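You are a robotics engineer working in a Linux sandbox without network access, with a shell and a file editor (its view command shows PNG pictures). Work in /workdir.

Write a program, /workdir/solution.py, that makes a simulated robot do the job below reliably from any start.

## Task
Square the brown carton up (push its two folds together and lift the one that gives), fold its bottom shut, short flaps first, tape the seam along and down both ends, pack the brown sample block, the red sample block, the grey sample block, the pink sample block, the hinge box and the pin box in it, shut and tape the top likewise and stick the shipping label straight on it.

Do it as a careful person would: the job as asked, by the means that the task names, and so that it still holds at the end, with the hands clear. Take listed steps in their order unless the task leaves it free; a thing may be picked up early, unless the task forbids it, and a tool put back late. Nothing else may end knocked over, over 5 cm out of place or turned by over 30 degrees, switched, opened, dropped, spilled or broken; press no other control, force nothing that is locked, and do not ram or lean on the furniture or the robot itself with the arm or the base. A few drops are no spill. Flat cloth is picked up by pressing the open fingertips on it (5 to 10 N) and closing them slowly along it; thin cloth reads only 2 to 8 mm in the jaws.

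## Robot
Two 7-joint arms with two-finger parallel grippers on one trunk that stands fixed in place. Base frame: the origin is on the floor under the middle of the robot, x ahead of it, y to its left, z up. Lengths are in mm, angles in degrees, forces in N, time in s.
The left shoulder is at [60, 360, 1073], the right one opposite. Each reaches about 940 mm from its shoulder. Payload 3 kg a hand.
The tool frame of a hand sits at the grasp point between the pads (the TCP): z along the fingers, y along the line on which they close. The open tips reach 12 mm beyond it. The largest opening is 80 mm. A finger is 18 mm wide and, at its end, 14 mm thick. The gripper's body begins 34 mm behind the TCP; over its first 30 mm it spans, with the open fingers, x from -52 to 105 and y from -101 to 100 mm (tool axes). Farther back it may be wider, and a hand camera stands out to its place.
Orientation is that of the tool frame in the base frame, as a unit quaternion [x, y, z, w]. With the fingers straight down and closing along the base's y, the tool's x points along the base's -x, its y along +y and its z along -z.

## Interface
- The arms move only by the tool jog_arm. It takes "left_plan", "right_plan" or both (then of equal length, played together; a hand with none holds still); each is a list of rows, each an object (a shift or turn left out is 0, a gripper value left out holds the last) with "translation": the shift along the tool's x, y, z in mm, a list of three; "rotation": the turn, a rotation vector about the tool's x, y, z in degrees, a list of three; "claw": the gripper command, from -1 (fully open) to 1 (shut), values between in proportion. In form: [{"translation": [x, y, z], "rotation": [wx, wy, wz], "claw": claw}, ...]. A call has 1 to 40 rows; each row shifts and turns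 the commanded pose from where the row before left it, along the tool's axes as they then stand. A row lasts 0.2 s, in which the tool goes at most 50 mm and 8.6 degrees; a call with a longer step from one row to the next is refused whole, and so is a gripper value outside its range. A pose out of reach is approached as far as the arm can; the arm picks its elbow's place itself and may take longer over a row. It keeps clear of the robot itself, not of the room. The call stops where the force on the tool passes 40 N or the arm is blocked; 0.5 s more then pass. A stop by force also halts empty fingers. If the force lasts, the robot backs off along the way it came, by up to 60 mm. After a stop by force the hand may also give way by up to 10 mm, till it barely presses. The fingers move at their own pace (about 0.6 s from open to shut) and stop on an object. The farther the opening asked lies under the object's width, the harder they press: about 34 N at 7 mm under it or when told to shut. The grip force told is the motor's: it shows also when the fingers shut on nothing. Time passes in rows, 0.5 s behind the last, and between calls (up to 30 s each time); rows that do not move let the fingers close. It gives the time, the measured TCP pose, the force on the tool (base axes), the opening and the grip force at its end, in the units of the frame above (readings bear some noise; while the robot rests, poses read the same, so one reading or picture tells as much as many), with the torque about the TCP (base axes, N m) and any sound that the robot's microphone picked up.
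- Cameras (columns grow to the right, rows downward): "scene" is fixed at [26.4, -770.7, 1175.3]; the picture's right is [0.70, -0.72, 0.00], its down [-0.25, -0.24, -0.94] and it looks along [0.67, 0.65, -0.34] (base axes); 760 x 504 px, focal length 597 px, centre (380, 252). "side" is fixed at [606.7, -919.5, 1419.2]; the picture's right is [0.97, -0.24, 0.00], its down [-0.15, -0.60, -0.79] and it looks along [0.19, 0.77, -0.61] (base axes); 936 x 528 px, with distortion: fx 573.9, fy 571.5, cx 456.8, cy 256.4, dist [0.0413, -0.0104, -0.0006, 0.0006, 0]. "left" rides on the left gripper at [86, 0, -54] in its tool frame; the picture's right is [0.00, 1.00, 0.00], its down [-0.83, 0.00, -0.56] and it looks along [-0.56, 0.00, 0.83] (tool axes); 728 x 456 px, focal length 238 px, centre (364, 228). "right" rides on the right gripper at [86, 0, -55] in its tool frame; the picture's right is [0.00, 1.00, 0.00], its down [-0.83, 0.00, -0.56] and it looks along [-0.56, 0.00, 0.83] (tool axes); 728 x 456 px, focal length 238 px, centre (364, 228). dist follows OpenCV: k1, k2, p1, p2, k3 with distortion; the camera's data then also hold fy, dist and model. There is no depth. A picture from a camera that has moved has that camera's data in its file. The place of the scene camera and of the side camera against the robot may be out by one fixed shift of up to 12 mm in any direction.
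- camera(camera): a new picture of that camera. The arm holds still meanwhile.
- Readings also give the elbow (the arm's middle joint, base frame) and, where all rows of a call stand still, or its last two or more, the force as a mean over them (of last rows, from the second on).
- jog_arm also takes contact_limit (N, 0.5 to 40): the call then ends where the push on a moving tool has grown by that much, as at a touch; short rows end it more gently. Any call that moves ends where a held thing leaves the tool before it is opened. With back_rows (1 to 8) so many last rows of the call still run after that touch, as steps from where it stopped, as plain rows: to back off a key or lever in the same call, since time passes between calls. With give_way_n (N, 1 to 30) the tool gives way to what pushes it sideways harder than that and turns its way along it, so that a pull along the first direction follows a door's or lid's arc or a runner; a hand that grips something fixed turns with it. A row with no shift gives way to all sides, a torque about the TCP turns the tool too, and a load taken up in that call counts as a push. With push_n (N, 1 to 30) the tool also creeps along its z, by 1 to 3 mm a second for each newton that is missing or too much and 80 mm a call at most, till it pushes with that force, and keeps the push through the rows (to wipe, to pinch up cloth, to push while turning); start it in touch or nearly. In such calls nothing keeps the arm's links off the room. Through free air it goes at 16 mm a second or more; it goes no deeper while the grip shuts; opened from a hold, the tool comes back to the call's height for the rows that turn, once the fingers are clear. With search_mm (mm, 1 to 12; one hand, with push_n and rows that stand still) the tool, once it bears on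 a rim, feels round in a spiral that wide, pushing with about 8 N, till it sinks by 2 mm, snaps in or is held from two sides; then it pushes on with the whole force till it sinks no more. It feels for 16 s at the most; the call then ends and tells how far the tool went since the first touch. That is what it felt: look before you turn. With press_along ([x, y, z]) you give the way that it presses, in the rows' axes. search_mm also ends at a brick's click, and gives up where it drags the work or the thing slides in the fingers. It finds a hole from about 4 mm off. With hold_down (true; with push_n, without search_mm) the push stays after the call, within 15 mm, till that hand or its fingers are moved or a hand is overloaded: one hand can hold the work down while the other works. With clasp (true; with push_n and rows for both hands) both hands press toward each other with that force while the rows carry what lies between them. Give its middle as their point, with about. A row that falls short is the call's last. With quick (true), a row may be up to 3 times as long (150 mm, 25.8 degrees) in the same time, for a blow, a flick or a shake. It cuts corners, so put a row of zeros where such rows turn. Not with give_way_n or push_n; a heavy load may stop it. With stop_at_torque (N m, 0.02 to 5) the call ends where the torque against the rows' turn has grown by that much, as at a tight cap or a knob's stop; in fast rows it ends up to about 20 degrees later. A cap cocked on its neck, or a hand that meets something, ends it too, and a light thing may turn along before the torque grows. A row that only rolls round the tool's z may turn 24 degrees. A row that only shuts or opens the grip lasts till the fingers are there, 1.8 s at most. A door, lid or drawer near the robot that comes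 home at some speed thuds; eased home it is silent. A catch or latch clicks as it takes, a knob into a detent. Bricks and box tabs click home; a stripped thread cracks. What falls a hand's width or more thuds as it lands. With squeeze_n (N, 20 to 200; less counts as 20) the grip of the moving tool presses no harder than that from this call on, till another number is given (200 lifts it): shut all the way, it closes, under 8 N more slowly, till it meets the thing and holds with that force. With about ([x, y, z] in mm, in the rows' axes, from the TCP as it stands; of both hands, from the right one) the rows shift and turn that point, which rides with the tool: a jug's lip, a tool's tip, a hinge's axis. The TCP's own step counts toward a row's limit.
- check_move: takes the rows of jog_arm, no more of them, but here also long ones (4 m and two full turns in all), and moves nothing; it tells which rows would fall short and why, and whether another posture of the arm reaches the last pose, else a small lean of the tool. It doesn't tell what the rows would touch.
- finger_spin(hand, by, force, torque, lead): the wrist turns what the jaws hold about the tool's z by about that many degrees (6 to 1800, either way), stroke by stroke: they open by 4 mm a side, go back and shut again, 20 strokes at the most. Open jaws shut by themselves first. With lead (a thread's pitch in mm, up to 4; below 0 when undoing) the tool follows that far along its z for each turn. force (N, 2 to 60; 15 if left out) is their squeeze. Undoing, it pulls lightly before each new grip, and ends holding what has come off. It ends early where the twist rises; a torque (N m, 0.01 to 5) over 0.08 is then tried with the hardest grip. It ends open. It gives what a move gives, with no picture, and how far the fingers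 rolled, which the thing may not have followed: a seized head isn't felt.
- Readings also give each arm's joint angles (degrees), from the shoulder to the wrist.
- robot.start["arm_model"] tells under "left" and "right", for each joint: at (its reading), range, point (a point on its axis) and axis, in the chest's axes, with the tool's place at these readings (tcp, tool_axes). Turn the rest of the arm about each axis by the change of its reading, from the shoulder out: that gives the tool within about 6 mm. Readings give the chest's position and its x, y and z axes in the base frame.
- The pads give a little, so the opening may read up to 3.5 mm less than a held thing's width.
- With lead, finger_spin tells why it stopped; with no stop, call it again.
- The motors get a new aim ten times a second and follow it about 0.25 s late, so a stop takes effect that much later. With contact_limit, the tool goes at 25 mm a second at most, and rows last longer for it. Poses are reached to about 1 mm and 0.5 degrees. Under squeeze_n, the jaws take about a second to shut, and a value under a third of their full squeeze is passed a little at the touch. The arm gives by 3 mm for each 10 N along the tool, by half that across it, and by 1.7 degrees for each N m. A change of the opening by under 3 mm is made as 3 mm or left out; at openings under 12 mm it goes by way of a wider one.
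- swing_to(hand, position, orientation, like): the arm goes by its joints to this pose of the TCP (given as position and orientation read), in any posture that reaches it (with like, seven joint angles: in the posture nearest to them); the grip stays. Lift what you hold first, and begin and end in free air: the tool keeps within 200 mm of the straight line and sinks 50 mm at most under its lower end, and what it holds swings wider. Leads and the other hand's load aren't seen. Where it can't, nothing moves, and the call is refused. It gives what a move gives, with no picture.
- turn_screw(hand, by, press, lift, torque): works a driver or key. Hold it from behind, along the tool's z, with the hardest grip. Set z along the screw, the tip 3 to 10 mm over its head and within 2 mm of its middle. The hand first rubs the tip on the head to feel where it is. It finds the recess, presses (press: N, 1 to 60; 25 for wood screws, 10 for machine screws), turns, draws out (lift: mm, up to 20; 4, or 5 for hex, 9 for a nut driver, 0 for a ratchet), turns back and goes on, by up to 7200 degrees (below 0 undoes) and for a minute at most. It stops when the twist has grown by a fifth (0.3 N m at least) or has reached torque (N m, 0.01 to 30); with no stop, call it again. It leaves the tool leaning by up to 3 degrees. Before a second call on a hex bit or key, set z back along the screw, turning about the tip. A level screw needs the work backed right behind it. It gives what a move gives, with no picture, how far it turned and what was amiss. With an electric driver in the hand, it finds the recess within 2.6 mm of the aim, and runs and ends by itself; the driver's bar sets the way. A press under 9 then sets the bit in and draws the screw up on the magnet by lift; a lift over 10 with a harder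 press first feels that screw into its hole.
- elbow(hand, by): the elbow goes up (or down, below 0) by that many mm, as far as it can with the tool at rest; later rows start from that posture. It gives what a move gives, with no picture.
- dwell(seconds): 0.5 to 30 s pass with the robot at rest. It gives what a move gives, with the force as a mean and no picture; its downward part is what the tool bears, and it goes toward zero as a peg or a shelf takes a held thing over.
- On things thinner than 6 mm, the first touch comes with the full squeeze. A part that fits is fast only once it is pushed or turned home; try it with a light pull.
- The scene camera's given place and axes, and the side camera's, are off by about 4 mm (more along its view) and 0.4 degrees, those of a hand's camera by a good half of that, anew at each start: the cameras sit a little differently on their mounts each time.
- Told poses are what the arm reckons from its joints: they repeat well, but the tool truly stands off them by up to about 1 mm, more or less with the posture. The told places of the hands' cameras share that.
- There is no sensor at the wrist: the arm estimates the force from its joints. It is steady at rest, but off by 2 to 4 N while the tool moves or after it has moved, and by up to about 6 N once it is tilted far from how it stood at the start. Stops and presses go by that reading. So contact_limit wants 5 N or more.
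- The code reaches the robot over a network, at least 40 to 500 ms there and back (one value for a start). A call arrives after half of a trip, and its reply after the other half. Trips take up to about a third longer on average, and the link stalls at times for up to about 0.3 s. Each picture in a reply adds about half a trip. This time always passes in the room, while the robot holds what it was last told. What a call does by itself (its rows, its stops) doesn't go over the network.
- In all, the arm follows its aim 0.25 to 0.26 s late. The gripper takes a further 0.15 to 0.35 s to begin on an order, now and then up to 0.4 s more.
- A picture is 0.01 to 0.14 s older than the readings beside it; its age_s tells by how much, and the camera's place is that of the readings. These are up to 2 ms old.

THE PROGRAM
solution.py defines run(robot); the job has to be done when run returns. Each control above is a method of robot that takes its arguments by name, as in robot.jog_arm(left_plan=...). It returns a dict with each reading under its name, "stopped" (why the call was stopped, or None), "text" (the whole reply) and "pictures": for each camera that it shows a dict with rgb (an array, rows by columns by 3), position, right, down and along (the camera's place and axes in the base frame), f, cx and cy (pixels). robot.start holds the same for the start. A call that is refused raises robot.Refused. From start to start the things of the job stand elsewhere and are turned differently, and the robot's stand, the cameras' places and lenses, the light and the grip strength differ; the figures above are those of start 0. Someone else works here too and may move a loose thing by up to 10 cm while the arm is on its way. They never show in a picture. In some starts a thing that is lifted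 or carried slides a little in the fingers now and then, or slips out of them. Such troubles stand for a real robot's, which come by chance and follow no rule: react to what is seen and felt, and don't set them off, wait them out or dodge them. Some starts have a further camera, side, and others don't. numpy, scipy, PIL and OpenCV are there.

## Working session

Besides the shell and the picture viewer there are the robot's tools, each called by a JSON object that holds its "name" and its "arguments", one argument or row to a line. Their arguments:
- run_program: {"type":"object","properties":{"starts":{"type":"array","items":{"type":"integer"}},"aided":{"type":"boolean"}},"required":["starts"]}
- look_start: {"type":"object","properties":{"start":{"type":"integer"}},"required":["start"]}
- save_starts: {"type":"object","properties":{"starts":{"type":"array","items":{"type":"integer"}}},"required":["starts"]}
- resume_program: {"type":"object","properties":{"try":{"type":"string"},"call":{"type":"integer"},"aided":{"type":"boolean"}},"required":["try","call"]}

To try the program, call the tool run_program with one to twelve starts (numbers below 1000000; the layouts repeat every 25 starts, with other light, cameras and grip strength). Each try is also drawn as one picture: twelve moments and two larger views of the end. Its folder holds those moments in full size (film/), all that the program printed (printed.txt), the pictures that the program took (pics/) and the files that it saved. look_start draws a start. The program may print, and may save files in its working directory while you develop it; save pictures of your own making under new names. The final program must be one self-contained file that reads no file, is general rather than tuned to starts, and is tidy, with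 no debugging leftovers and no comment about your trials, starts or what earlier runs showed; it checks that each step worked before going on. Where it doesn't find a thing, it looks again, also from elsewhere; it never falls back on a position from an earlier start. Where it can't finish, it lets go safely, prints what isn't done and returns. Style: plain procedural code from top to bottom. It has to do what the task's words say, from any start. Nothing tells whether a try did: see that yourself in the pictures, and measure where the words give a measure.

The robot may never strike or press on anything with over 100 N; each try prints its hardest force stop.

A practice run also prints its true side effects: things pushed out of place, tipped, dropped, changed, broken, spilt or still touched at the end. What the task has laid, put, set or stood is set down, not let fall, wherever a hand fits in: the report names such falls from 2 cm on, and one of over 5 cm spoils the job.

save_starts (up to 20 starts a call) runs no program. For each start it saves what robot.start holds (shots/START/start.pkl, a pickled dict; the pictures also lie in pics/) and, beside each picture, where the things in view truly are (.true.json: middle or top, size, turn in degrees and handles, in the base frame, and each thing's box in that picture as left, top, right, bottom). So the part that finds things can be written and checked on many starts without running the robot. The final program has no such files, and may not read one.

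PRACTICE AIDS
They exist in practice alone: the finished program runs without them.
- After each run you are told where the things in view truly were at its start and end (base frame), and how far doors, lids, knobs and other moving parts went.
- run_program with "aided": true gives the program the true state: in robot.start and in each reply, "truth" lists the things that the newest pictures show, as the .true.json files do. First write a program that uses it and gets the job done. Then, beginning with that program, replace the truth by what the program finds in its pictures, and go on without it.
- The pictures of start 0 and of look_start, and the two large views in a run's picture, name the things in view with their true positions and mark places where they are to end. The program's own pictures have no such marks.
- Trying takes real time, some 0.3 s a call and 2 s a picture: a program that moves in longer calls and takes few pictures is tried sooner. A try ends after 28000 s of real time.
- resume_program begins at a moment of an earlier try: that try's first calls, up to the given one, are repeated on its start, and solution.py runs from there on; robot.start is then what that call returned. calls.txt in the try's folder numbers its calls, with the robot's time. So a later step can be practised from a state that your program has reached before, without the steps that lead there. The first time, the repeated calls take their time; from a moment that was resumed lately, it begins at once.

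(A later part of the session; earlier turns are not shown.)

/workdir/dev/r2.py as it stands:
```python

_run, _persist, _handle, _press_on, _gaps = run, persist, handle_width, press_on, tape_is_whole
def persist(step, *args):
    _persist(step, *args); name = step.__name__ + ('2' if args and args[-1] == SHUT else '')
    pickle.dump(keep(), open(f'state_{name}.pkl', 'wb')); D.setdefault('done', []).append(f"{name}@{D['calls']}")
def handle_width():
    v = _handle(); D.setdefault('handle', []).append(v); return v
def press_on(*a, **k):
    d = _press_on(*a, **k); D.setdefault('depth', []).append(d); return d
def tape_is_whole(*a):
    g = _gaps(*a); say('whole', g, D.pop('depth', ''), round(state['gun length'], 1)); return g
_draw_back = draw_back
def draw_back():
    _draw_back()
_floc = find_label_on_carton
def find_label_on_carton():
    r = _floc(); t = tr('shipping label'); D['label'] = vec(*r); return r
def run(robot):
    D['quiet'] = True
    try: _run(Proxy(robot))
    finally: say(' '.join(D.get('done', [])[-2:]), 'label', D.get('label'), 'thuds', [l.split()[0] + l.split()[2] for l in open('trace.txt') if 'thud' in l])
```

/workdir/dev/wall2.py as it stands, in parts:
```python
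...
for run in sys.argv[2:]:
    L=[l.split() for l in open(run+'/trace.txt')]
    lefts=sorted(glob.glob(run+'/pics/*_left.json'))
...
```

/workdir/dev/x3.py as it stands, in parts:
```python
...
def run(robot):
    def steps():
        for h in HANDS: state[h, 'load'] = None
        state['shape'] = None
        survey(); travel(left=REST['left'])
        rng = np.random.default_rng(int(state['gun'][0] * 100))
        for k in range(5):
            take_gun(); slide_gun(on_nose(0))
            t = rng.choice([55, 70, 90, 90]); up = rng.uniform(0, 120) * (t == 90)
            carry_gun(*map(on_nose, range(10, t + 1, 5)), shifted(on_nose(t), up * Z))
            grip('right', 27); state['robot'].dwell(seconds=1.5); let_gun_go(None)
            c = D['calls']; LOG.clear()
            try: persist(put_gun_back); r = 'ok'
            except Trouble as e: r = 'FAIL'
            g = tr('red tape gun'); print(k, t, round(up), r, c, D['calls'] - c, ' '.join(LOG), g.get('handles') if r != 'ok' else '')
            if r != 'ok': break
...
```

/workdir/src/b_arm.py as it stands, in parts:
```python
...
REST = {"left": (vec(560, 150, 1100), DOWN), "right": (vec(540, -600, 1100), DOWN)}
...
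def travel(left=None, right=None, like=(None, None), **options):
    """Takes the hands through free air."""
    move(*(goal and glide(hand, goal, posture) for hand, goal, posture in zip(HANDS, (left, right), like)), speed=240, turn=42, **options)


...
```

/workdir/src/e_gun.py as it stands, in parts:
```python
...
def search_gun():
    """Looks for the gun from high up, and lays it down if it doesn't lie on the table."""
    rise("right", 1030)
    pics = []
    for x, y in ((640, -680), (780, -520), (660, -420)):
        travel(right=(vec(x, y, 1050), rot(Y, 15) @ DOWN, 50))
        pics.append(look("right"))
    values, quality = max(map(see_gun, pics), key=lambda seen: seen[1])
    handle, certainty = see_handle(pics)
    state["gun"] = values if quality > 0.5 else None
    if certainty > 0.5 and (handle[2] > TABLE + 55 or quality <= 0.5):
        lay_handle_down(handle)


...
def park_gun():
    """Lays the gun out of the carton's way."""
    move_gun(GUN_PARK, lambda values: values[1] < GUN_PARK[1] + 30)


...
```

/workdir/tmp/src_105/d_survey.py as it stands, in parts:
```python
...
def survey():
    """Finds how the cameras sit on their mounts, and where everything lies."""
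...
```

```bash
cd /workdir && sed -i 's/((640, -680), (780, -520), (660, -420))/((640, -680), (740, -520), (660, -420))/' src/e_gun.py
python - <<'EOF'
import re
s=open('/workdir/dev/x3.py').read()
s=s.replace("survey(); travel(left=REST['left'])","survey(); travel(left=REST['left']); park_gun()")
open('/workdir/dev/x3.py','w').write(s)
EOF
bash dev/mk.sh dbg.py r2.py && bash dev/dry.sh 13 3 | tail -5; bash dev/mk.sh dbg.py x3.py; cat dev/dbg.py
```

```text
built 2004
   WARN ('bring_item', 1157) left limit [  -9.   37.   -9. -115.   12.  151. -162.] at [625. 165. 770.]
[404 795s] whole False [0, 0, 0, 0, 0] 175.0
The carton is packed, taped and labelled.
built 2014

# ======== debug layer
import pickle, time, traceback
np.set_printoptions(precision=1, suppress=True, linewidth=200)
D = {'calls': 0, 'truth': {}, 'fit': 0}
class Proxy:
    def __init__(s, r): s.r = r; s.start = r.start; s.Refused = r.Refused
    def __getattr__(s, n):
        def f(**kw):
            r = getattr(s.r, n)(**kw); D['calls'] += 1
            if r.get('truth'):
                for t in r['truth']: D['truth'][t['name']] = dict(t, at=r.get('clock', state['now']['clock']))
            if 'left_position' in r:
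                ex = [l for l in r['text'].split('\n') if l.strip() and not l.startswith(('clock', 'left_', 'right_', 'chest', 'stopped', 'truth', 'taken', 'left joints', 'right joints', 'stops so far'))]
                who = [fr.name for fr in traceback.extract_stack() if fr.name not in ('move', 'move_both', 'f', 'travel', 'grip', 'look', 'rise', '<listcomp>', 'w')][-1]
                with open('trace.txt', 'a') as fo:
                    fo.write(f"{D['calls']} {r['clock']} {who} " + ' | '.join(f"{[round(a) for a in r[h + '_position']]} F{r[h + '_ft_force']} T{r[h + '_ft_torque']} o{r[h + '_opening']} q{[round(a) for a in r[h + '_joint angles']]}" for h in HANDS if n == 'jog_arm' and h + '_plan' in kw or n != 'jog_arm' and h in kw.values()) + f" {(r.get('stopped') or '')[:90]} {' / '.join(ex)[:150] if n != 'camera' else 'CAM'}\n")
                if any('leant' in l for l in ex): print('  !', who, [l for l in ex if 'leant' in l])
            return r
        return f
def tr(name): return D['truth'].get(name, {})
def flaps():
    return ' '.join(f"{''.join(w[0] for w in n.split()[2:])}{t['now']:.0f}" for n, t in sorted(D['truth'].items()) if 'now' in t and t['at'] > state['now']['clock'] - 4)
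def say(*a): print(f"[{D['calls']} {state['now']['clock']:.0f}s]", *a)
def dump(name, obj):
    D['fit'] += 1; pickle.dump(obj, open(f"{name}{D['calls']:03d}.pkl", 'wb'))
def slim(p): return {k: v for k, v in p.items() if k not in ('red', 'blue', 'light')}
def keep(): return {k: v for k, v in state.items() if k not in ('robot', 'now', 'views')}
_see_carton = see_carton
def see_carton(pics, guess, upper, lower, lying=False):
    v, q = _see_carton(pics, guess, upper, lower, lying)
    dump('carton', dict(pics=[slim(p) for p in pics], guess=guess, upper=upper, lower=lower, lying=lying, v=v, q=q, truth=dict(D['truth']), state=keep()))
    c = tr('brown carton'); e = ''
    if c and c['at'] > state['now']['clock'] - 4:
        m, R = carton_pose(v, lying, lower); sd = R @ vec(85 * sin(v[3]) + 1.75, -85 * cos(v[3]), 0)
        e = f"err{min((m + k * sd - c['centre'] for k in (1, -1)), key=np.linalg.norm)} yaw{c['yaw']}"
    if not D.get('quiet'): say('carton', v, f'q{q:.2f}', e, flaps())
    return v, q
def checkpoint(name):
    say('==', name); pickle.dump(keep(), open(f'state_{name}.pkl', 'wb'))
def begin(robot, saved=None):
    state.clear(); state.update(pickle.load(open(saved, 'rb')) if saved else {})
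    state.update(robot=Proxy(robot), now=dict(robot.start), heard='')
    if not saved: state.update({(h, 'aim'): measured(h) for h in HANDS})
def probe(tag):
    pic = look('right'); dump('gun_' + tag, dict(pic=slim(pic), pose=measured('right'), aim=aim('right'), truth=tr('red tape gun'), state=keep()))
    g = tr('red tape gun'); p, R = measured('right'); n = state['now']
    say(tag, 'gun', R.T @ (np.array(g['centre']) - p) if g and g['at'] > n['clock'] - 1 else None, 'off', p - aim('right')[0], 'F', n['right_ft_force'], n['left_ft_force'], 'o', n['right_opening'], 'heard', state['heard'].split()); state['heard'] = ''
def guarded(robot, steps, saved=None):
    begin(robot, saved)
    try: steps()
    except Trouble as t: say('TROUBLE', str(t)[:150], [(f.name, f.lineno) for f in traceback.extract_tb(t.__traceback__)][2:-1])
def peek(tag, cam='scene'):
    state['robot'].camera(camera=cam); n = state['now']; c = tr('brown carton'); g = tr('red tape gun'); p, R = measured('right')
    say(tag, 'box', box_in_rim(), flaps(), 'gun', R.T @ (np.array(g['centre']) - p) if g and g['at'] > n['clock'] - 1 else None, 'offR', p - aim('right')[0], 'FR', n['right_ft_force'], 'FL', n['left_ft_force'], 'o', n['right_opening'], state['heard'].split()); state['heard'] = ''
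def resumed(robot, steps, path):
    d = pickle.load(open('/workdir/runs/' + path, 'rb')); d = d.get('state', d)
    state.clear(); state.update(d); state.update(robot=Proxy(robot), now=dict(robot.start), heard='')
    if 'clock' not in state['now']: note(state['robot'].dwell(seconds=0.5))
    state.update({(h, 'aim'): measured(h) for h in HANDS})
    try: steps()
    except Trouble as t: say('TROUBLE', str(t)[:150], [(f.name, f.lineno) for f in traceback.extract_tb(t.__traceback__)][2:-1])
def true_box():
    c = tr('brown carton'); R = rot(Z, c['yaw'] + 90); m = np.array(c['centre'])
    return min((m + k * 86.75 * R[:, 0] for k in (1, -1)), key=lambda q: np.linalg.norm((q - state['rim'][0])[:2])), wrap(c['yaw'] + 90, 180)
def box_in_rim():
    m, yaw = true_box(); o, R = state['rim']
    return vec(*(R.T @ (m - o))[:2], wrap(yaw - np.degrees(np.arctan2(R[1, 0], R[0, 0])), 180))
```

{"name": "run_program", "arguments": {
  "starts": [0,4,6,7,8,10,11,13],
  "aided": true
}}

```text
start 0: the program ran to its end; ended at 144 s after 82 calls; force stops 0; side effects: none; picture: runs/107_start0/film.png
truly, at the start (base frame, mm): brown carton middle [735.0, -205.0, 742.0], turned -90.0 degrees; sample block middle [581.0, -36.0, 751.0], turned -87.0 degrees; brown carton inside top [690.0, -205.0, 828.0], turned -90.0 degrees; sample block middle [782.0, 197.0, 751.0], turned -50.0 degrees; sample block middle [752.0, 51.0, 751.0], turned 7.0 degrees; sample block middle [659.0, 73.0, 751.0], turned -170.0 degrees; hinge box middle [765.0, -37.0, 756.0], turned 125.0 degrees; pin box middle [587.0, 161.0, 756.0], turned -83.0 degrees; shipping label middle [865.0, 25.0, 815.0], turned -90.0 degrees; brown carton left bottom flap middle [645.0,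 -170.0, 749.0], turned to 0.0 degrees (shut 90.0, open 0.0); brown carton front bottom flap middle [641.0, -205.0, 742.0], turned to 0.0 degrees (shut 90.0, open 0.0); brown carton back bottom flap middle [641.0, -375.0, 752.0], turned to 0.0 degrees (shut 90.0, open 0.0); brown carton right bottom flap middle [645.0, -410.0, 745.0], turned to -0.0 degrees (shut 90.0, open 0.0); brown carton left wall middle [735.0, -170.0, 749.0], turned to 2.0 degrees (shut 90.0, open 0.0); brown carton back wall middle [735.0, -375.0, 752.0], turned to 178.0 degrees (shut 90.0, open 0.0); label feeder middle [891.0, 25.0, 777.0], turned -90.0 degrees
truly, at the end (base frame, mm): brown carton middle [735.0, -205.0, 742.0], turned -90.0 degrees; sample block middle [581.0, -36.0, 751.0], turned -87.0 degrees; brown carton inside top [690.0, -205.0, 828.0], turned -90.0 degrees; sample block middle [782.0, 197.0, 751.0], turned -50.0 degrees; sample block middle [752.0, 51.0, 751.0], turned 7.0 degrees; sample block middle [659.0, 73.0, 751.0], turned -170.0 degrees; hinge box middle [765.0, -37.0, 756.0], turned 125.0 degrees; pin box middle [587.0, 161.0, 756.0], turned -83.0 degrees; shipping label middle [865.0, 25.0, 815.0], turned -90.0 degrees; red tape gun middle [783.0, -610.0, 767.0], turned -158.0 degrees; brown carton right wall middle [735.0, -410.0, 745.0], turned to 2.0 degrees (shut 90.0, open 0.0); brown carton right top flap middle [825.0, -410.0, 745.0], turned to -0.0 degrees (shut 90.0, open 0.0); brown carton back wall middle [735.0, -375.0, 752.0], turned to 178.0 degrees (shut 90.0, open 0.0); brown carton back top flap middle [829.0, -375.0, 752.0], turned to 0.0 degrees (shut 90.0, open 0.0); brown carton right bottom flap middle [645.0, -410.0, 745.0],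 turned to -0.0 degrees (shut 90.0, open 0.0); brown carton back bottom flap middle [641.0, -375.0, 752.0], turned to 0.0 degrees (shut 90.0, open 0.0)
truly, parts that move: brown carton left bottom flap turns from 90 (shut) to 0 (open) degrees: 0 at the start, 0 to 0 on the way, 0 at the end; brown carton front bottom flap turns from 90 (shut) to 0 (open) degrees: 0 at the start, 0 to 0 on the way, 0 at the end; brown carton back bottom flap turns from 90 (shut) to 0 (open) degrees: 0 at the start, 0 to 0 on the way, 0 at the end; brown carton right bottom flap turns from 90 (shut) to 0 (open) degrees: -0 at the start, -0 to -0 on the way, -0 at the end; brown carton left wall turns from 90 (shut) to 0 (open) degrees: 2 at the start, 2 to 2 on the way, 2 at the end; brown carton back wall turns from 90 (shut) to 0 (open) degrees: 178 at the start, 178 to 178 on the way, 178 at the end; brown carton right wall turns from 90 (shut) to 0 (open) degrees: 2 at the start, 2 to 2 on the way, 2 at the end; brown carton back top flap turns from 90 (shut) to 0 (open) degrees: 0 at the start, 0 to 0 on the way, 0 at the end
put_gun_back: the right arm can't reach [ 910. -564.  848.]
put_gun_back: the right arm can't reach [ 911. -566.  848.]
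put_gun_back: the right arm can't reach [ 915. -570.  848.]
put_gun_back: the right arm can't reach [ 917. -574.  848.]
0 70 0 FAIL 38 44 search [833, -565, 814, 111, 71]q0.8e60 lay_ha search [744, -592, 750, 168, 67]q0.4e123 draw_g draw_g draw_g draw_g [[876.0, -592.0, 761.0]]

start 4: the program ran to its end; ended at 246 s after 186 calls; force stops 0; side effects: none; picture: runs/107_start4/film.png
truly, at the start (base frame, mm): brown carton middle [735.0, -205.0, 742.0], turned -90.0 degrees; sample block middle [601.0, -5.0, 751.0], turned -87.0 degrees; brown carton inside top [690.0, -205.0, 828.0], turned -90.0 degrees; sample block middle [601.0, 100.0, 751.0], turned -92.0 degrees; sample block middle [681.0, -5.0, 751.0], turned -93.0 degrees; sample block middle [681.0, 100.0, 751.0], turned -88.0 degrees; hinge box middle [761.0, -5.0, 756.0], turned -88.0 degrees; pin box middle [730.0, 184.0, 756.0], turned 19.0 degrees; shipping label middle [865.0, 25.0, 815.0], turned -90.0 degrees; brown carton back bottom flap middle [641.0, -375.0, 752.0], turned to 0.0 degrees (shut 90.0, open 0.0); brown carton right bottom flap middle [645.0, -410.0, 745.0], turned to -0.0 degrees (shut 90.0, open 0.0); brown carton front bottom flap middle [641.0, -205.0, 742.0], turned to 0.0 degrees (shut 90.0, open 0.0); brown carton back wall middle [735.0, -375.0, 752.0], turned to 178.0 degrees (shut 90.0, open 0.0); brown carton left bottom flap middle [645.0, -170.0, 749.0], turned to 0.0 degrees (shut 90.0, open 0.0); brown carton right wall middle [735.0, -411.0, 745.0], turned to 2.0 degrees (shut 90.0, open 0.0); brown carton left wall middle [735.0, -170.0, 749.0], turned to 2.0 degrees (shut 90.0, open 0.0)
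truly, at the end (base frame, mm): brown carton middle [735.0, -205.0, 742.0], turned -90.0 degrees; sample block middle [601.0, -5.0, 751.0], turned -87.0 degrees; brown carton inside top [690.0, -205.0, 828.0], turned -90.0 degrees; sample block middle [601.0, 100.0, 751.0], turned -92.0 degrees; sample block middle [681.0, -5.0, 751.0], turned -93.0 degrees; sample block middle [681.0, 100.0, 751.0], turned -88.0 degrees; hinge box middle [761.0, -5.0, 756.0], turned -88.0 degrees; pin box middle [730.0, 184.0, 756.0], turned 19.0 degrees; shipping label middle [865.0, 25.0, 815.0], turned -90.0 degrees; red tape gun middle [900.0, -662.0, 769.0], turned 116.0 degrees
truly, parts that move: brown carton back bottom flap turns from 90 (shut) to 0 (open) degrees: 0 at the start, 0 to 0 on the way, 0 at the end; brown carton right bottom flap turns from 90 (shut) to 0 (open) degrees: -0 at the start, -0 to -0 on the way, -0 at the end; brown carton front bottom flap turns from 90 (shut) to 0 (open) degrees: 0 at the start, 0 to 0 on the way, 0 at the end; brown carton back wall turns from 90 (shut) to 0 (open) degrees: 178 at the start, 178 to 178 on the way, 178 at the end; brown carton left bottom flap turns from 90 (shut) to 0 (open) degrees: 0 at the start, 0 to 0 on the way, 0 at the end; brown carton right wall turns from 90 (shut) to 0 (open) degrees: 2 at the start, 2 to 2 on the way, 2 at the end; brown carton left wall turns from 90 (shut) to 0 (open) degrees: 2 at the start, 2 to 2 on the way, 2 at the end; brown carton back top flap turns from 90 (shut) to 0 (open) degrees: 0 at the start, 0 to 0 on the way, 0 at the end
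put_gun_back: the tape gun was not found
put_gun_back: the tape gun was not found
put_gun_back: the tape gun was not found
put_gun_back: the tape gun was not found
0 90 81 FAIL 38 148 search [965, -743, 762, 115, -1]q0.8e12 search [970, -743, 752, 110, -9]q0.8e22 search [965, -742, 760, 114, -4]q0.8e13 search [958, -744, 772, 120, 8]q0.8e6 search [964, -742, 763, 115, -1]q0.8e11 search [962, -745, 768, 119, 5]q0.8e9 search [962, -742, 767, 116, 2]q0.8e6 search [957, -743, 774, 121, 8]q0.9e6 search [960, -745, 770, 120, 7]q0.9e7 search [970, -742, 753, 108, -10]q0.8e21 search [969, -741, 754, 109, -10]q0.8e20 search [970, -743, 753, 108, -12]q0.8e22 search [963, -746, 765, 118, 4]q0.8e11 search [959, -746, 771, 121, 9]q0.9e8 search [957, -745, 773, 122, 10]q0.9e8 search [957, -745, 774, 122, 10]q0.9e8 [[956.0, -739.0, 769.0]]

start 6: the program ran to its end; ended at 176 s after 106 calls; force stops 0; side effects: none; picture: runs/107_start6/film.png
truly, at the start (base frame, mm): brown carton middle [709.0, -138.0, 742.0], turned -91.0 degrees; sample block middle [591.0, 50.0, 751.0], turned 172.0 degrees; brown carton inside top [665.0, -137.0, 828.0], turned -91.0 degrees; sample block middle [595.0, 133.0, 751.0], turned 22.0 degrees; sample block middle [685.0, 45.0, 751.0], turned -105.0 degrees; sample block middle [683.0, 146.0, 751.0], turned -80.0 degrees; hinge box middle [776.0, 91.0, 756.0], turned -72.0 degrees; pin box middle [764.0, 193.0, 756.0], turned 126.0 degrees; shipping label middle [869.0, 68.0, 815.0], turned -99.0 degrees; brown carton back bottom flap middle [611.0, -305.0, 752.0], turned to 0.0 degrees (shut 90.0, open 0.0); brown carton front bottom flap middle [615.0, -135.0, 742.0], turned to 0.0 degrees (shut 90.0, open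 0.0); brown carton left bottom flap middle [620.0, -100.0, 749.0], turned to 0.0 degrees (shut 90.0, open 0.0); brown carton right bottom flap middle [614.0, -341.0, 745.0], turned to -0.0 degrees (shut 90.0, open 0.0); brown carton back wall middle [705.0, -307.0, 752.0], turned to 178.0 degrees (shut 90.0, open 0.0); brown carton left wall middle [710.0, -103.0, 749.0], turned to 2.0 degrees (shut 90.0, open 0.0); brown carton right wall middle [704.0, -343.0, 745.0], turned to 2.0 degrees (shut 90.0, open 0.0)
truly, at the end (base frame, mm): brown carton middle [709.0, -135.0, 742.0], turned -92.0 degrees; sample block middle [591.0, 50.0, 751.0], turned 172.0 degrees; brown carton inside top [664.0, -133.0, 828.0], turned -92.0 degrees; sample block middle [595.0, 133.0, 751.0], turned 22.0 degrees; sample block middle [685.0, 45.0, 751.0], turned -105.0 degrees; sample block middle [683.0, 146.0, 751.0], turned -80.0 degrees; hinge box middle [776.0, 91.0, 756.0], turned -72.0 degrees; pin box middle [764.0, 193.0, 756.0], turned 126.0 degrees; shipping label middle [869.0, 68.0, 815.0], turned -99.0 degrees; red tape gun middle [810.0, -645.0, 767.0], turned -178.0 degrees; brown carton left bottom flap middle [620.0, -96.0, 748.0], turned to 0.2 degrees (shut 90.0, open 0.0)
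truly, parts that move: brown carton back bottom flap turns from 90 (shut) to 0 (open) degrees: 0 at the start, 0 to 0 on the way, 0 at the end; brown carton front bottom flap turns from 90 (shut) to 0 (open) degrees: 0 at the start, 0 to 0 on the way, 0 at the end; brown carton left bottom flap turns from 90 (shut) to 0 (open) degrees: 0 at the start, 0 to 0.2 on the way, 0.2 at the end; brown carton right bottom flap turns from 90 (shut) to 0 (open) degrees: -0 at the start, -0 to 0.3 on the way, 0.3 at the end; brown carton back wall turns from 90 (shut) to 0 (open) degrees: 178 at the start, 178 to 178 on the way, 178 at the end; brown carton left wall turns from 90 (shut) to 0 (open) degrees: 2 at the start, 2 to 2 on the way, 2 at the end; brown carton right wall turns from 90 (shut) to 0 (open) degrees: 2 at the start, 2 to 2 on the way, 2 at the end; brown carton right top flap turns from 90 (shut) to 0 (open) degrees: -0 at the start, -0 to 0.2 on the way, 0.2 at the end
0 55 0 ok 38 23 search [690, -551, 781, 178, 58]q0.3e134 
put_gun_back: the right arm can't reach [ 948. -649.  848.]
put_gun_back: the right arm can't reach [ 949. -651.  848.]
put_gun_back: the right arm can't reach [ 950. -656.  848.]
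put_gun_back: the right arm can't reach [ 951. -659.  848.]
1 70 0 FAIL 75 31 search [931, -644, 750, 184, 21]q0.9e33 draw_g draw_g draw_g draw_g [[904.0, -661.0, 761.0]]

start 7: the program ran to its end; ended at 208 s after 116 calls; force stops 0; side effects: none; picture: runs/107_start7/film.png
truly, at the start (base frame, mm): brown carton middle [770.0, -285.0, 742.0], turned -89.0 degrees; sample block middle [680.0, 137.0, 751.0], turned 162.0 degrees; brown carton inside top [725.0, -285.0, 828.0], turned -89.0 degrees; sample block middle [601.0, 50.0, 751.0], turned -92.0 degrees; sample block middle [647.0, -75.0, 751.0], turned -15.0 degrees; sample block middle [681.0, 50.0, 751.0], turned -88.0 degrees; hinge box middle [761.0, -55.0, 756.0], turned -88.0 degrees; pin box middle [773.0, 62.0, 756.0], turned 3.0 degrees; shipping label middle [865.0, -25.0, 815.0], turned -90.0 degrees; brown carton left bottom flap middle [679.0, -251.0, 749.0], turned to 0.0 degrees (shut 90.0, open 0.0); brown carton front bottom flap middle [676.0, -286.0, 742.0], turned to 0.0 degrees (shut 90.0, open 0.0); brown carton back bottom flap middle [679.0, -456.0, 752.0], turned to 0.0 degrees (shut 90.0, open 0.0); brown carton left wall middle [769.0, -249.0, 749.0], turned to 2.0 degrees (shut 90.0, open 0.0); brown carton right bottom flap middle [684.0, -491.0, 745.0], turned to -0.0 degrees (shut 90.0, open 0.0); brown carton back wall middle [773.0, -454.0, 752.0], turned to 178.0 degrees (shut 90.0, open 0.0); brown carton left top flap middle [859.0, -248.0, 749.0], turned to 0.0 degrees (shut 90.0, open 0.0)
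truly, at the end (base frame, mm): brown carton middle [804.0, -206.0, 753.0], turned -88.0 degrees; sample block middle [680.0, 137.0, 751.0], turned 162.0 degrees; brown carton inside top [762.0, -212.0, 841.0], turned -88.0 degrees; sample block middle [601.0, 50.0, 751.0], turned -92.0 degrees; sample block middle [647.0, -74.0, 751.0], turned -14.0 degrees; sample block middle [681.0, 50.0, 751.0], turned -88.0 degrees; hinge box middle [761.0, -49.0, 756.0], turned -89.0 degrees; pin box middle [773.0, 62.0, 756.0], turned 3.0 degrees; shipping label middle [865.0, -25.0, 815.0], turned -90.0 degrees; red tape gun middle [822.0, -538.0, 769.0], turned -166.0 degrees; brown carton back wall middle [809.0, -377.0, 754.0], turned to 178.0 degrees (shut 90.0, open 0.0); brown carton right bottom flap middle [720.0, -414.0, 748.0], turned to -0.2 degrees (shut 90.0, open 0.0); brown carton back bottom flap middle [715.0, -379.0, 757.0], turned to 0.5 degrees (shut 90.0, open 0.0); brown carton back top flap middle [903.0, -374.0, 752.0], turned to -0.1 degrees (shut 90.0, open 0.0); leaflet middle [1084.0, -390.0, 873.0], turned -90.0 degrees; brown carton front bottom flap middle [710.0, -209.0, 757.0], turned to 1.9 degrees (shut 90.0, open 0.0)
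truly, parts that move: brown carton left bottom flap turns from 90 (shut) to 0 (open) degrees: 0 at the start, -1.4 to 0 on the way, -1.4 at the end; brown carton front bottom flap turns from 90 (shut) to 0 (open) degrees: 0 at the start, 0 to 1.9 on the way, 1.9 at the end; brown carton back bottom flap turns from 90 (shut) to 0 (open) degrees: 0 at the start, 0 to 0.5 on the way, 0.5 at the end; brown carton left wall turns from 90 (shut) to 0 (open) degrees: 2 at the start, 2 to 2 on the way, 2 at the end; brown carton right bottom flap turns from 90 (shut) to 0 (open) degrees: -0 at the start, -0.2 to -0 on the way, -0.2 at the end; brown carton back wall turns from 90 (shut) to 0 (open) degrees: 178 at the start, 178 to 178 on the way, 178 at the end; brown carton left top flap turns from 90 (shut) to 0 (open) degrees: 0 at the start, 0 to 0 on the way, 0 at the end; brown carton right wall turns from 90 (shut) to 0 (open) degrees: 2 at the start, 2 to 2 on the way, 2 at the end
0 90 55 ok 38 34 search [694, -502, 789, 189, 55]q0.3e122 turn_g 
put_gun_back: the right arm can't reach [ 951. -487.  848.]
put_gun_back: the right arm can't reach [ 950. -487.  848.]
put_gun_back: the right arm can't reach [ 951. -487.  848.]
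put_gun_back: the right arm can't reach [ 951. -487.  848.]
1 90 76 FAIL 86 30 search [798, -552, 776, 192, 48]q0.4e124 draw_g draw_g draw_g draw_g [[909.0, -498.0, 769.0]]

start 8: the program ran to its end; ended at 102 s after 68 calls; force stops 0; side effects: none; picture: runs/107_start8/film.png
truly, at the start (base frame, mm): brown carton middle [727.0, -297.0, 742.0], turned -92.0 degrees; sample block middle [598.0, -53.0, 751.0], turned -88.0 degrees; brown carton inside top [682.0, -295.0, 828.0], turned -92.0 degrees; sample block middle [674.0, 201.0, 751.0], turned -114.0 degrees; sample block middle [701.0, -95.0, 751.0], turned -61.0 degrees; sample block middle [842.0, 110.0, 751.0], turned 63.0 degrees; hinge box middle [798.0, -74.0, 756.0], turned 89.0 degrees; pin box middle [680.0, 74.0, 756.0], turned -77.0 degrees; shipping label middle [895.0, -65.0, 815.0], turned -109.0 degrees; brown carton front bottom flap middle [633.0, -293.0, 742.0], turned to 0.0 degrees (shut 90.0, open 0.0); brown carton left bottom flap middle [638.0, -258.0, 749.0], turned to 0.0 degrees (shut 90.0, open 0.0); brown carton back bottom flap middle [626.0, -463.0, 752.0], turned to 0.0 degrees (shut 90.0, open 0.0); brown carton right bottom flap middle [629.0, -498.0, 745.0], turned to -0.0 degrees (shut 90.0, open 0.0); brown carton left wall middle [728.0, -262.0, 749.0], turned to 2.0 degrees (shut 90.0, open 0.0); brown carton back wall middle [720.0, -466.0, 752.0], turned to 178.0 degrees (shut 90.0, open 0.0); brown carton left top flap middle [818.0, -265.0, 749.0], turned to 0.0 degrees (shut 90.0, open 0.0)
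truly, at the end (base frame, mm): brown carton middle [751.0, -223.0, 753.0], turned -100.0 degrees; sample block middle [598.0, -53.0, 751.0], turned -88.0 degrees; brown carton inside top [705.0, -223.0, 839.0], turned -100.0 degrees; sample block middle [674.0, 201.0, 751.0], turned -114.0 degrees; sample block middle [711.0, -57.0, 751.0], turned -42.0 degrees; sample block middle [842.0, 110.0, 751.0], turned 63.0 degrees; hinge box middle [799.0, -70.0, 756.0], turned 87.0 degrees; pin box middle [680.0, 74.0, 756.0], turned -77.0 degrees; shipping label middle [895.0, -65.0, 815.0], turned -109.0 degrees; red tape gun middle [810.0, -544.0, 773.0], turned 171.0 degrees; brown carton back top flap middle [814.0, -407.0, 756.0], turned to 0.5 degrees (shut 90.0, open 0.0); brown carton back wall middle [722.0, -391.0, 757.0], turned to 174.7 degrees (shut 90.0, open 0.0); brown carton back bottom flap middle [629.0, -375.0, 757.0], turned to -0.9 degrees (shut 90.0, open 0.0); brown carton right bottom flap middle [627.0, -409.0, 743.0], turned to 1.0 degrees (shut 90.0, open 0.0); leaflet middle [1112.0, -368.0, 873.0], turned -90.0 degrees; brown carton front top flap middle [843.0, -239.0, 753.0], turned to 0.7 degrees (shut 90.0, open 0.0)
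truly, parts that move: brown carton front bottom flap turns from 90 (shut) to 0 (open) degrees: 0 at the start, 0 to 0.1 on the way, 0.1 at the end; brown carton left bottom flap turns from 90 (shut) to 0 (open) degrees: 0 at the start, 0 to 0.2 on the way, 0.2 at the end; brown carton back bottom flap turns from 90 (shut) to 0 (open) degrees: 0 at the start, -0.9 to 0.1 on the way, -0.9 at the end; brown carton right bottom flap turns from 90 (shut) to 0 (open) degrees: -0 at the start, -0 to 1 on the way, 1 at the end; brown carton left wall turns from 90 (shut) to 0 (open) degrees: 2 at the start, 2 to 5.3 on the way, 5.3 at the end; brown carton back wall turns from 90 (shut) to 0 (open) degrees: 178 at the start, 174.7 to 178 on the way, 174.7 at the end; brown carton left top flap turns from 90 (shut) to 0 (open) degrees: 0 at the start, 0 to 0 on the way, 0 at the end; brown carton back top flap turns from 90 (shut) to 0 (open) degrees: 0 at the start, 0 to 0.5 on the way, 0.5 at the end
put_gun_back: the right arm can't reach [ 947. -548.  848.]
put_gun_back: the right arm can't reach [ 947. -548.  848.]
put_gun_back: the right arm can't reach [ 947. -548.  848.]
put_gun_back: the right arm can't reach [ 947. -548.  848.]
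0 90 70 FAIL 38 30 search [780, -552, 780, 179, 49]q0.4e125 draw_g draw_g draw_g draw_g [[905.0, -543.0, 775.0]]

start 10: the program ran to its end; ended at 123 s after 69 calls; force stops 0; side effects: none; picture: runs/107_start10/film.png
truly, at the start (base frame, mm): brown carton middle [711.0, -150.0, 742.0], turned -84.0 degrees; sample block middle [588.0, 148.0, 751.0], turned 8.0 degrees; brown carton inside top [667.0, -155.0, 828.0], turned -84.0 degrees; sample block middle [708.0, 277.0, 751.0], turned 64.0 degrees; sample block middle [619.0, 32.0, 751.0], turned -85.0 degrees; sample block middle [611.0, 264.0, 751.0], turned -4.0 degrees; hinge box middle [751.0, 130.0, 756.0], turned -81.0 degrees; pin box middle [870.0, 239.0, 756.0], turned 147.0 degrees; shipping label middle [844.0, 101.0, 815.0], turned -100.0 degrees; brown carton left bottom flap middle [618.0, -125.0, 749.0], turned to 0.0 degrees (shut 90.0, open 0.0); brown carton front bottom flap middle [618.0, -160.0, 742.0], turned to 0.0 degrees (shut 90.0, open 0.0); brown carton left wall middle [708.0, -115.0, 749.0], turned to 2.0 degrees (shut 90.0, open 0.0); brown carton back bottom flap middle [636.0, -329.0, 752.0], turned to 0.0 degrees (shut 90.0, open 0.0); brown carton back wall middle [729.0, -319.0, 752.0], turned to 178.0 degrees (shut 90.0, open 0.0); brown carton left top flap middle [797.0, -106.0, 749.0], turned to 0.0 degrees (shut 90.0, open 0.0); brown carton front top flap middle [805.0, -140.0, 742.0], turned to 0.0 degrees (shut 90.0, open 0.0)
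truly, at the end (base frame, mm): brown carton middle [717.0, -146.0, 742.0], turned -87.0 degrees; sample block middle [588.0, 148.0, 751.0], turned 8.0 degrees; brown carton inside top [672.0, -148.0, 828.0], turned -87.0 degrees; sample block middle [708.0, 277.0, 751.0], turned 64.0 degrees; sample block middle [619.0, 32.0, 751.0], turned -85.0 degrees; sample block middle [611.0, 264.0, 751.0], turned -4.0 degrees; hinge box middle [751.0, 130.0, 756.0], turned -81.0 degrees; pin box middle [870.0, 239.0, 756.0], turned 147.0 degrees; shipping label middle [844.0, 101.0, 815.0], turned -100.0 degrees; red tape gun middle [788.0, -623.0, 789.0], turned 144.0 degrees; brown carton left bottom flap middle [625.0, -116.0, 749.0], turned to 0.0 degrees (shut 90.0, open 0.0)
truly, parts that move: brown carton left bottom flap turns from 90 (shut) to 0 (open) degrees: 0 at the start, 0 to 0 on the way, 0 at the end; brown carton front bottom flap turns from 90 (shut) to 0 (open) degrees: 0 at the start, 0 to 0 on the way, 0 at the end; brown carton left wall turns from 90 (shut) to 0 (open) degrees: 2 at the start, 2 to 2 on the way, 2 at the end; brown carton back bottom flap turns from 90 (shut) to 0 (open) degrees: 0 at the start, 0 to 0.1 on the way, 0.1 at the end; brown carton back wall turns from 90 (shut) to 0 (open) degrees: 178 at the start, 178 to 178 on the way, 178 at the end; brown carton left top flap turns from 90 (shut) to 0 (open) degrees: 0 at the start, 0 to 0 on the way, 0 at the end; brown carton front top flap turns from 90 (shut) to 0 (open) degrees: 0 at the start, 0 to 0 on the way, 0 at the end; brown carton right bottom flap turns from 90 (shut) to 0 (open) degrees: -0 at the start, -0 to -0 on the way, -0 at the end
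put_gun_back: the right arm can't reach [ 895. -705.  848.]
put_gun_back: the right arm can't reach [ 896. -704.  848.]
put_gun_back: the right arm can't reach [ 895. -705.  848.]
put_gun_back: the right arm can't reach [ 896. -704.  848.]
0 90 18 FAIL 38 31 search [861, -677, 774, 145, 26]q0.8e3 draw_g draw_g draw_g draw_g [[863.0, -678.0, 772.0]]

start 11: the program ran to its end; ended at 131 s after 77 calls; force stops 0; side effects: none; picture: runs/107_start11/film.png
truly, at the start (base frame, mm): brown carton middle [698.0, -242.0, 742.0], turned -94.0 degrees; sample block middle [594.0, -72.0, 751.0], turned 7.0 degrees; brown carton inside top [654.0, -239.0, 828.0], turned -94.0 degrees; sample block middle [621.0, 48.0, 751.0], turned 137.0 degrees; sample block middle [757.0, -39.0, 751.0], turned -97.0 degrees; sample block middle [876.0, 83.0, 751.0], turned 92.0 degrees; hinge box middle [756.0, 192.0, 756.0], turned 46.0 degrees; pin box middle [742.0, 61.0, 756.0], turned 81.0 degrees; shipping label middle [880.0, -65.0, 815.0], turned -112.0 degrees; brown carton back bottom flap middle [593.0, -405.0, 752.0], turned to 0.0 degrees (shut 90.0, open 0.0); brown carton right bottom flap middle [595.0, -441.0, 745.0], turned to -0.0 degrees (shut 90.0, open 0.0); brown carton back wall middle [687.0, -412.0, 752.0], turned to 178.0 degrees (shut 90.0, open 0.0); brown carton front bottom flap middle [605.0, -236.0, 742.0], turned to 0.0 degrees (shut 90.0, open 0.0); brown carton right wall middle [684.0, -447.0, 745.0], turned to 2.0 degrees (shut 90.0, open 0.0); brown carton left bottom flap middle [611.0, -201.0, 749.0], turned to 0.0 degrees (shut 90.0, open 0.0); brown carton left wall middle [701.0, -207.0, 749.0], turned to 2.0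 degrees (shut 90.0, open 0.0)
truly, at the end (base frame, mm): brown carton middle [709.0, -210.0, 742.0], turned -85.0 degrees; sample block middle [595.0, -69.0, 751.0], turned 3.0 degrees; brown carton inside top [664.0, -214.0, 828.0], turned -85.0 degrees; sample block middle [621.0, 48.0, 751.0], turned 137.0 degrees; sample block middle [757.0, -39.0, 751.0], turned -97.0 degrees; sample block middle [876.0, 83.0, 751.0], turned 92.0 degrees; hinge box middle [756.0, 192.0, 756.0], turned 46.0 degrees; pin box middle [742.0, 61.0, 756.0], turned 81.0 degrees; shipping label middle [888.0, -44.0, 815.0], turned -123.0 degrees; brown carton back bottom flap middle [629.0, -387.0, 751.0], turned to 0.3 degrees (shut 90.0, open 0.0); brown carton right bottom flap middle [636.0, -422.0, 745.0], turned to 0.1 degrees (shut 90.0, open 0.0); brown carton back wall middle [723.0, -380.0, 752.0], turned to 178.0 degrees (shut 90.0, open 0.0); brown carton right wall middle [726.0, -415.0, 745.0], turned to 2.0 degrees (shut 90.0, open 0.0); red tape gun middle [820.0, -612.0, 806.0], turned 163.0 degrees; brown carton back top flap middle [816.0, -372.0, 752.0], turned to -0.0 degrees (shut 90.0, open 0.0); brown carton front bottom flap middle [615.0, -218.0, 742.0], turned to 0.0 degrees (shut 90.0, open 0.0)
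truly, parts that move: brown carton back bottom flap turns from 90 (shut) to 0 (open) degrees: 0 at the start, 0 to 0.3 on the way, 0.3 at the end; brown carton right bottom flap turns from 90 (shut) to 0 (open) degrees: -0 at the start, -0 to 0.1 on the way, 0.1 at the end; brown carton back wall turns from 90 (shut) to 0 (open) degrees: 178 at the start, 177.9 to 178 on the way, 178 at the end; brown carton front bottom flap turns from 90 (shut) to 0 (open) degrees: 0 at the start, 0 to 0 on the way, 0 at the end; brown carton right wall turns from 90 (shut) to 0 (open) degrees: 2 at the start, 2 to 2.1 on the way, 2 at the end; brown carton left bottom flap turns from 90 (shut) to 0 (open) degrees: 0 at the start, 0 to 0 on the way, 0 at the end; brown carton left wall turns from 90 (shut) to 0 (open) degrees: 2 at the start, 2 to 2 on the way, 2 at the end; brown carton back top flap turns from 90 (shut) to 0 (open) degrees: 0 at the start, 0 to 0 on the way, -0 at the end
put_gun_back: the right arm can't reach [ 853. -619.  911.]
put_gun_back: the right arm can't reach [ 850. -617.  915.]
put_gun_back: the right arm can't reach [ 848. -616.  918.]
put_gun_back: the right arm can't reach [ 855. -620.  908.]
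0 90 108 FAIL 27 50 search [830, -607, 869, 140, 55]q0.6e92 lay_ha search [878, -621, 800, 176, 51]q0.7e47 lay_ha search [875, -620, 803, 174, 52]q0.6e47 lay_ha search [873, -619, 806, 172, 52]q0.6e47 lay_ha search [879, -622, 796, 176, 52]q0.7e48 lay_ha [[908.0, -639.0, 831.0]]

start 13: the program ran to its end; ended at 113 s after 69 calls; force stops 0; side effects: none; picture: runs/107_start13/film.png
truly, at the start (base frame, mm): brown carton middle [740.0, -123.0, 742.0], turned -90.0 degrees; sample block middle [619.0, 150.0, 751.0], turned -170.0 degrees; brown carton inside top [695.0, -123.0, 828.0], turned -90.0 degrees; sample block middle [591.0, 262.0, 751.0], turned 110.0 degrees; sample block middle [785.0, 60.0, 751.0], turned 94.0 degrees; sample block middle [670.0, 77.0, 751.0], turned -177.0 degrees; hinge box middle [667.0, 296.0, 756.0], turned 96.0 degrees; pin box middle [731.0, 179.0, 756.0], turned -153.0 degrees; shipping label middle [913.0, 89.0, 815.0], turned -109.0 degrees; brown carton back bottom flap middle [646.0, -293.0, 752.0], turned to 0.0 degrees (shut 90.0, open 0.0); brown carton right bottom flap middle [650.0, -328.0, 745.0], turned to -0.0 degrees (shut 90.0, open 0.0); brown carton back wall middle [740.0, -293.0, 752.0], turned to 178.0 degrees (shut 90.0, open 0.0); brown carton front bottom flap middle [646.0, -123.0, 742.0], turned to 0.0 degrees (shut 90.0, open 0.0); brown carton left bottom flap middle [650.0, -88.0, 749.0], turned to 0.0 degrees (shut 90.0, open 0.0); brown carton right wall middle [740.0, -328.0, 745.0], turned to 2.0 degrees (shut 90.0, open 0.0); brown carton left wall middle [740.0, -88.0, 749.0], turned to 2.0 degrees (shut 90.0, open 0.0)
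truly, at the end (base frame, mm): brown carton middle [736.0, -121.0, 746.0], turned -89.0 degrees; sample block middle [619.0, 150.0, 751.0], turned -170.0 degrees; brown carton inside top [692.0, -125.0, 833.0], turned -89.0 degrees; sample block middle [591.0, 262.0, 751.0], turned 110.0 degrees; sample block middle [785.0, 60.0, 751.0], turned 94.0 degrees; sample block middle [670.0, 77.0, 751.0], turned -177.0 degrees; hinge box middle [667.0, 296.0, 756.0], turned 96.0 degrees; pin box middle [731.0, 179.0, 756.0], turned -153.0 degrees; shipping label middle [913.0, 89.0, 815.0], turned -109.0 degrees; red tape gun middle [829.0, -559.0, 770.0], turned 114.0 degrees; brown carton left bottom flap middle [646.0, -88.0, 754.0], turned to 0.1 degrees (shut 90.0, open 0.0)
truly, parts that move: brown carton back bottom flap turns from 90 (shut) to 0 (open) degrees: 0 at the start, 0 to 0.1 on the way, 0.1 at the end; brown carton right bottom flap turns from 90 (shut) to 0 (open) degrees: -0 at the start, -0 to 0.2 on the way, 0.2 at the end; brown carton back wall turns from 90 (shut) to 0 (open) degrees: 178 at the start, 178 to 178 on the way, 178 at the end; brown carton front bottom flap turns from 90 (shut) to 0 (open) degrees: 0 at the start, 0 to 0 on the way, 0 at the end; brown carton left bottom flap turns from 90 (shut) to 0 (open) degrees: 0 at the start, 0 to 0.1 on the way, 0.1 at the end; brown carton right wall turns from 90 (shut) to 0 (open) degrees: 2 at the start, 2 to 2 on the way, 2 at the end; brown carton left wall turns from 90 (shut) to 0 (open) degrees: 2 at the start, 2 to 2 on the way, 2 at the end; brown carton back top flap turns from 90 (shut) to 0 (open) degrees: 0 at the start, 0 to 0.3 on the way, 0.3 at the end
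put_gun_back: the right arm can't reach [ 904. -672.  848.]
put_gun_back: the right arm can't reach [ 904. -672.  848.]
put_gun_back: the right arm can't reach [ 904. -672.  848.]
put_gun_back: the right arm can't reach [ 904. -672.  848.]
0 90 31 FAIL 38 31 search [886, -632, 769, 117, 3]q1.0e5 draw_g draw_g draw_g draw_g [[884.0, -637.0, 771.0]]
```

```bash
cd /workdir && grep -l "" runs/*/trace.txt | wc -l; grep -H "held thing" runs/{08,09,10}*/trace.txt | grep -v "^runs/10[67]" | grep -E " (carry_gun|roll|feel_gun_length|lift_gun_off|put_gun|bring_gun|turn_gun_over) " | sed -E 's/runs\///; s/\/trace.txt//; s/F\[.*\] o/ o/; s/q\[.*\]//' | cut -c1-170
```

```text
221
081_start16:420 940.1 carry_gun [694, -753, 894]  o0.0  stopped in row 7 (right hand): the held thing left the tool; the commanded pose is now the heard: thud
086_start101:418 841.0 carry_gun [814, -563, 943]  o0.0  stopped in row 30 (right hand): the held thing left the tool; the commanded pose is now th 
086_start121:522 1081.7 carry_gun [727, -651, 916]  o0.0  stopped in row 36 (right hand): the held thing left the tool; the commanded pose is now th 
086_start3:455 942.6 carry_gun [742, -626, 908]  o0.0  stopped in row 34 (right hand): the held thing left the tool; the commanded pose is now th 
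089_start212:233 456.2 carry_gun [691, -761, 891]  o0.0  stopped in row 8 (right hand): the held thing left the tool; the commanded pose is now the heard: thud
089_start212:476 928.0 carry_gun [691, -759, 892]  o0.0  stopped in row 7 (right hand): the held thing left the tool; the commanded pose is now the heard: thud
098_start201:421 797.3 carry_gun [744, -678, 916]  o0.0  stopped in row 12 (right hand): the held thing left the tool; the commanded pose is now th 
098_start212:483 944.7 carry_gun [753, -568, 950]  o0.0  stopped in row 29 (right hand): the held thing left the tool; the commanded pose is now th 
098_start219:141 275.5 carry_gun [820, -588, 976]  o0.0  stopped in row 29 (right hand): the held thing left the tool; the commanded pose is now th 
098_start219:203 429.1 carry_gun [692, -759, 892]  o0.0  stopped in row 8 (right hand): the held thing left the tool; the commanded pose is now the heard: thud
102_start223:68 399.0 carry_gun [679, -607, 862]  o0.0  stopped in row 6 (right hand): the held thing left the tool; the commanded pose is now the 
102_start223:268 837.6 carry_gun [683, -604, 870]  o0.0  stopped in row 32 (right hand): the held thing left the tool; the commanded pose is now th 
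103_start223:28 391.5 carry_gun [665, -617, 792]  o0.0  stopped in row 14 (right hand): the held thing left the tool; the commanded pose is now th 
104_start223:21 384.7 carry_gun [700, -594, 929]  o0.0  stopped in row 3 (right hand): the held thing left the tool; the commanded pose is now the 
105_start219:423 834.6 carry_gun [671, -613, 818]  o0.0  stopped in row 26 (right hand): the held thing left the tool; the commanded pose is now th 
105_start219:438 861.9 carry_gun [720, -580, 1078]  o0.0  stopped in row 7 (right hand): the held thing left the tool; the commanded pose is now the heard: thud
```

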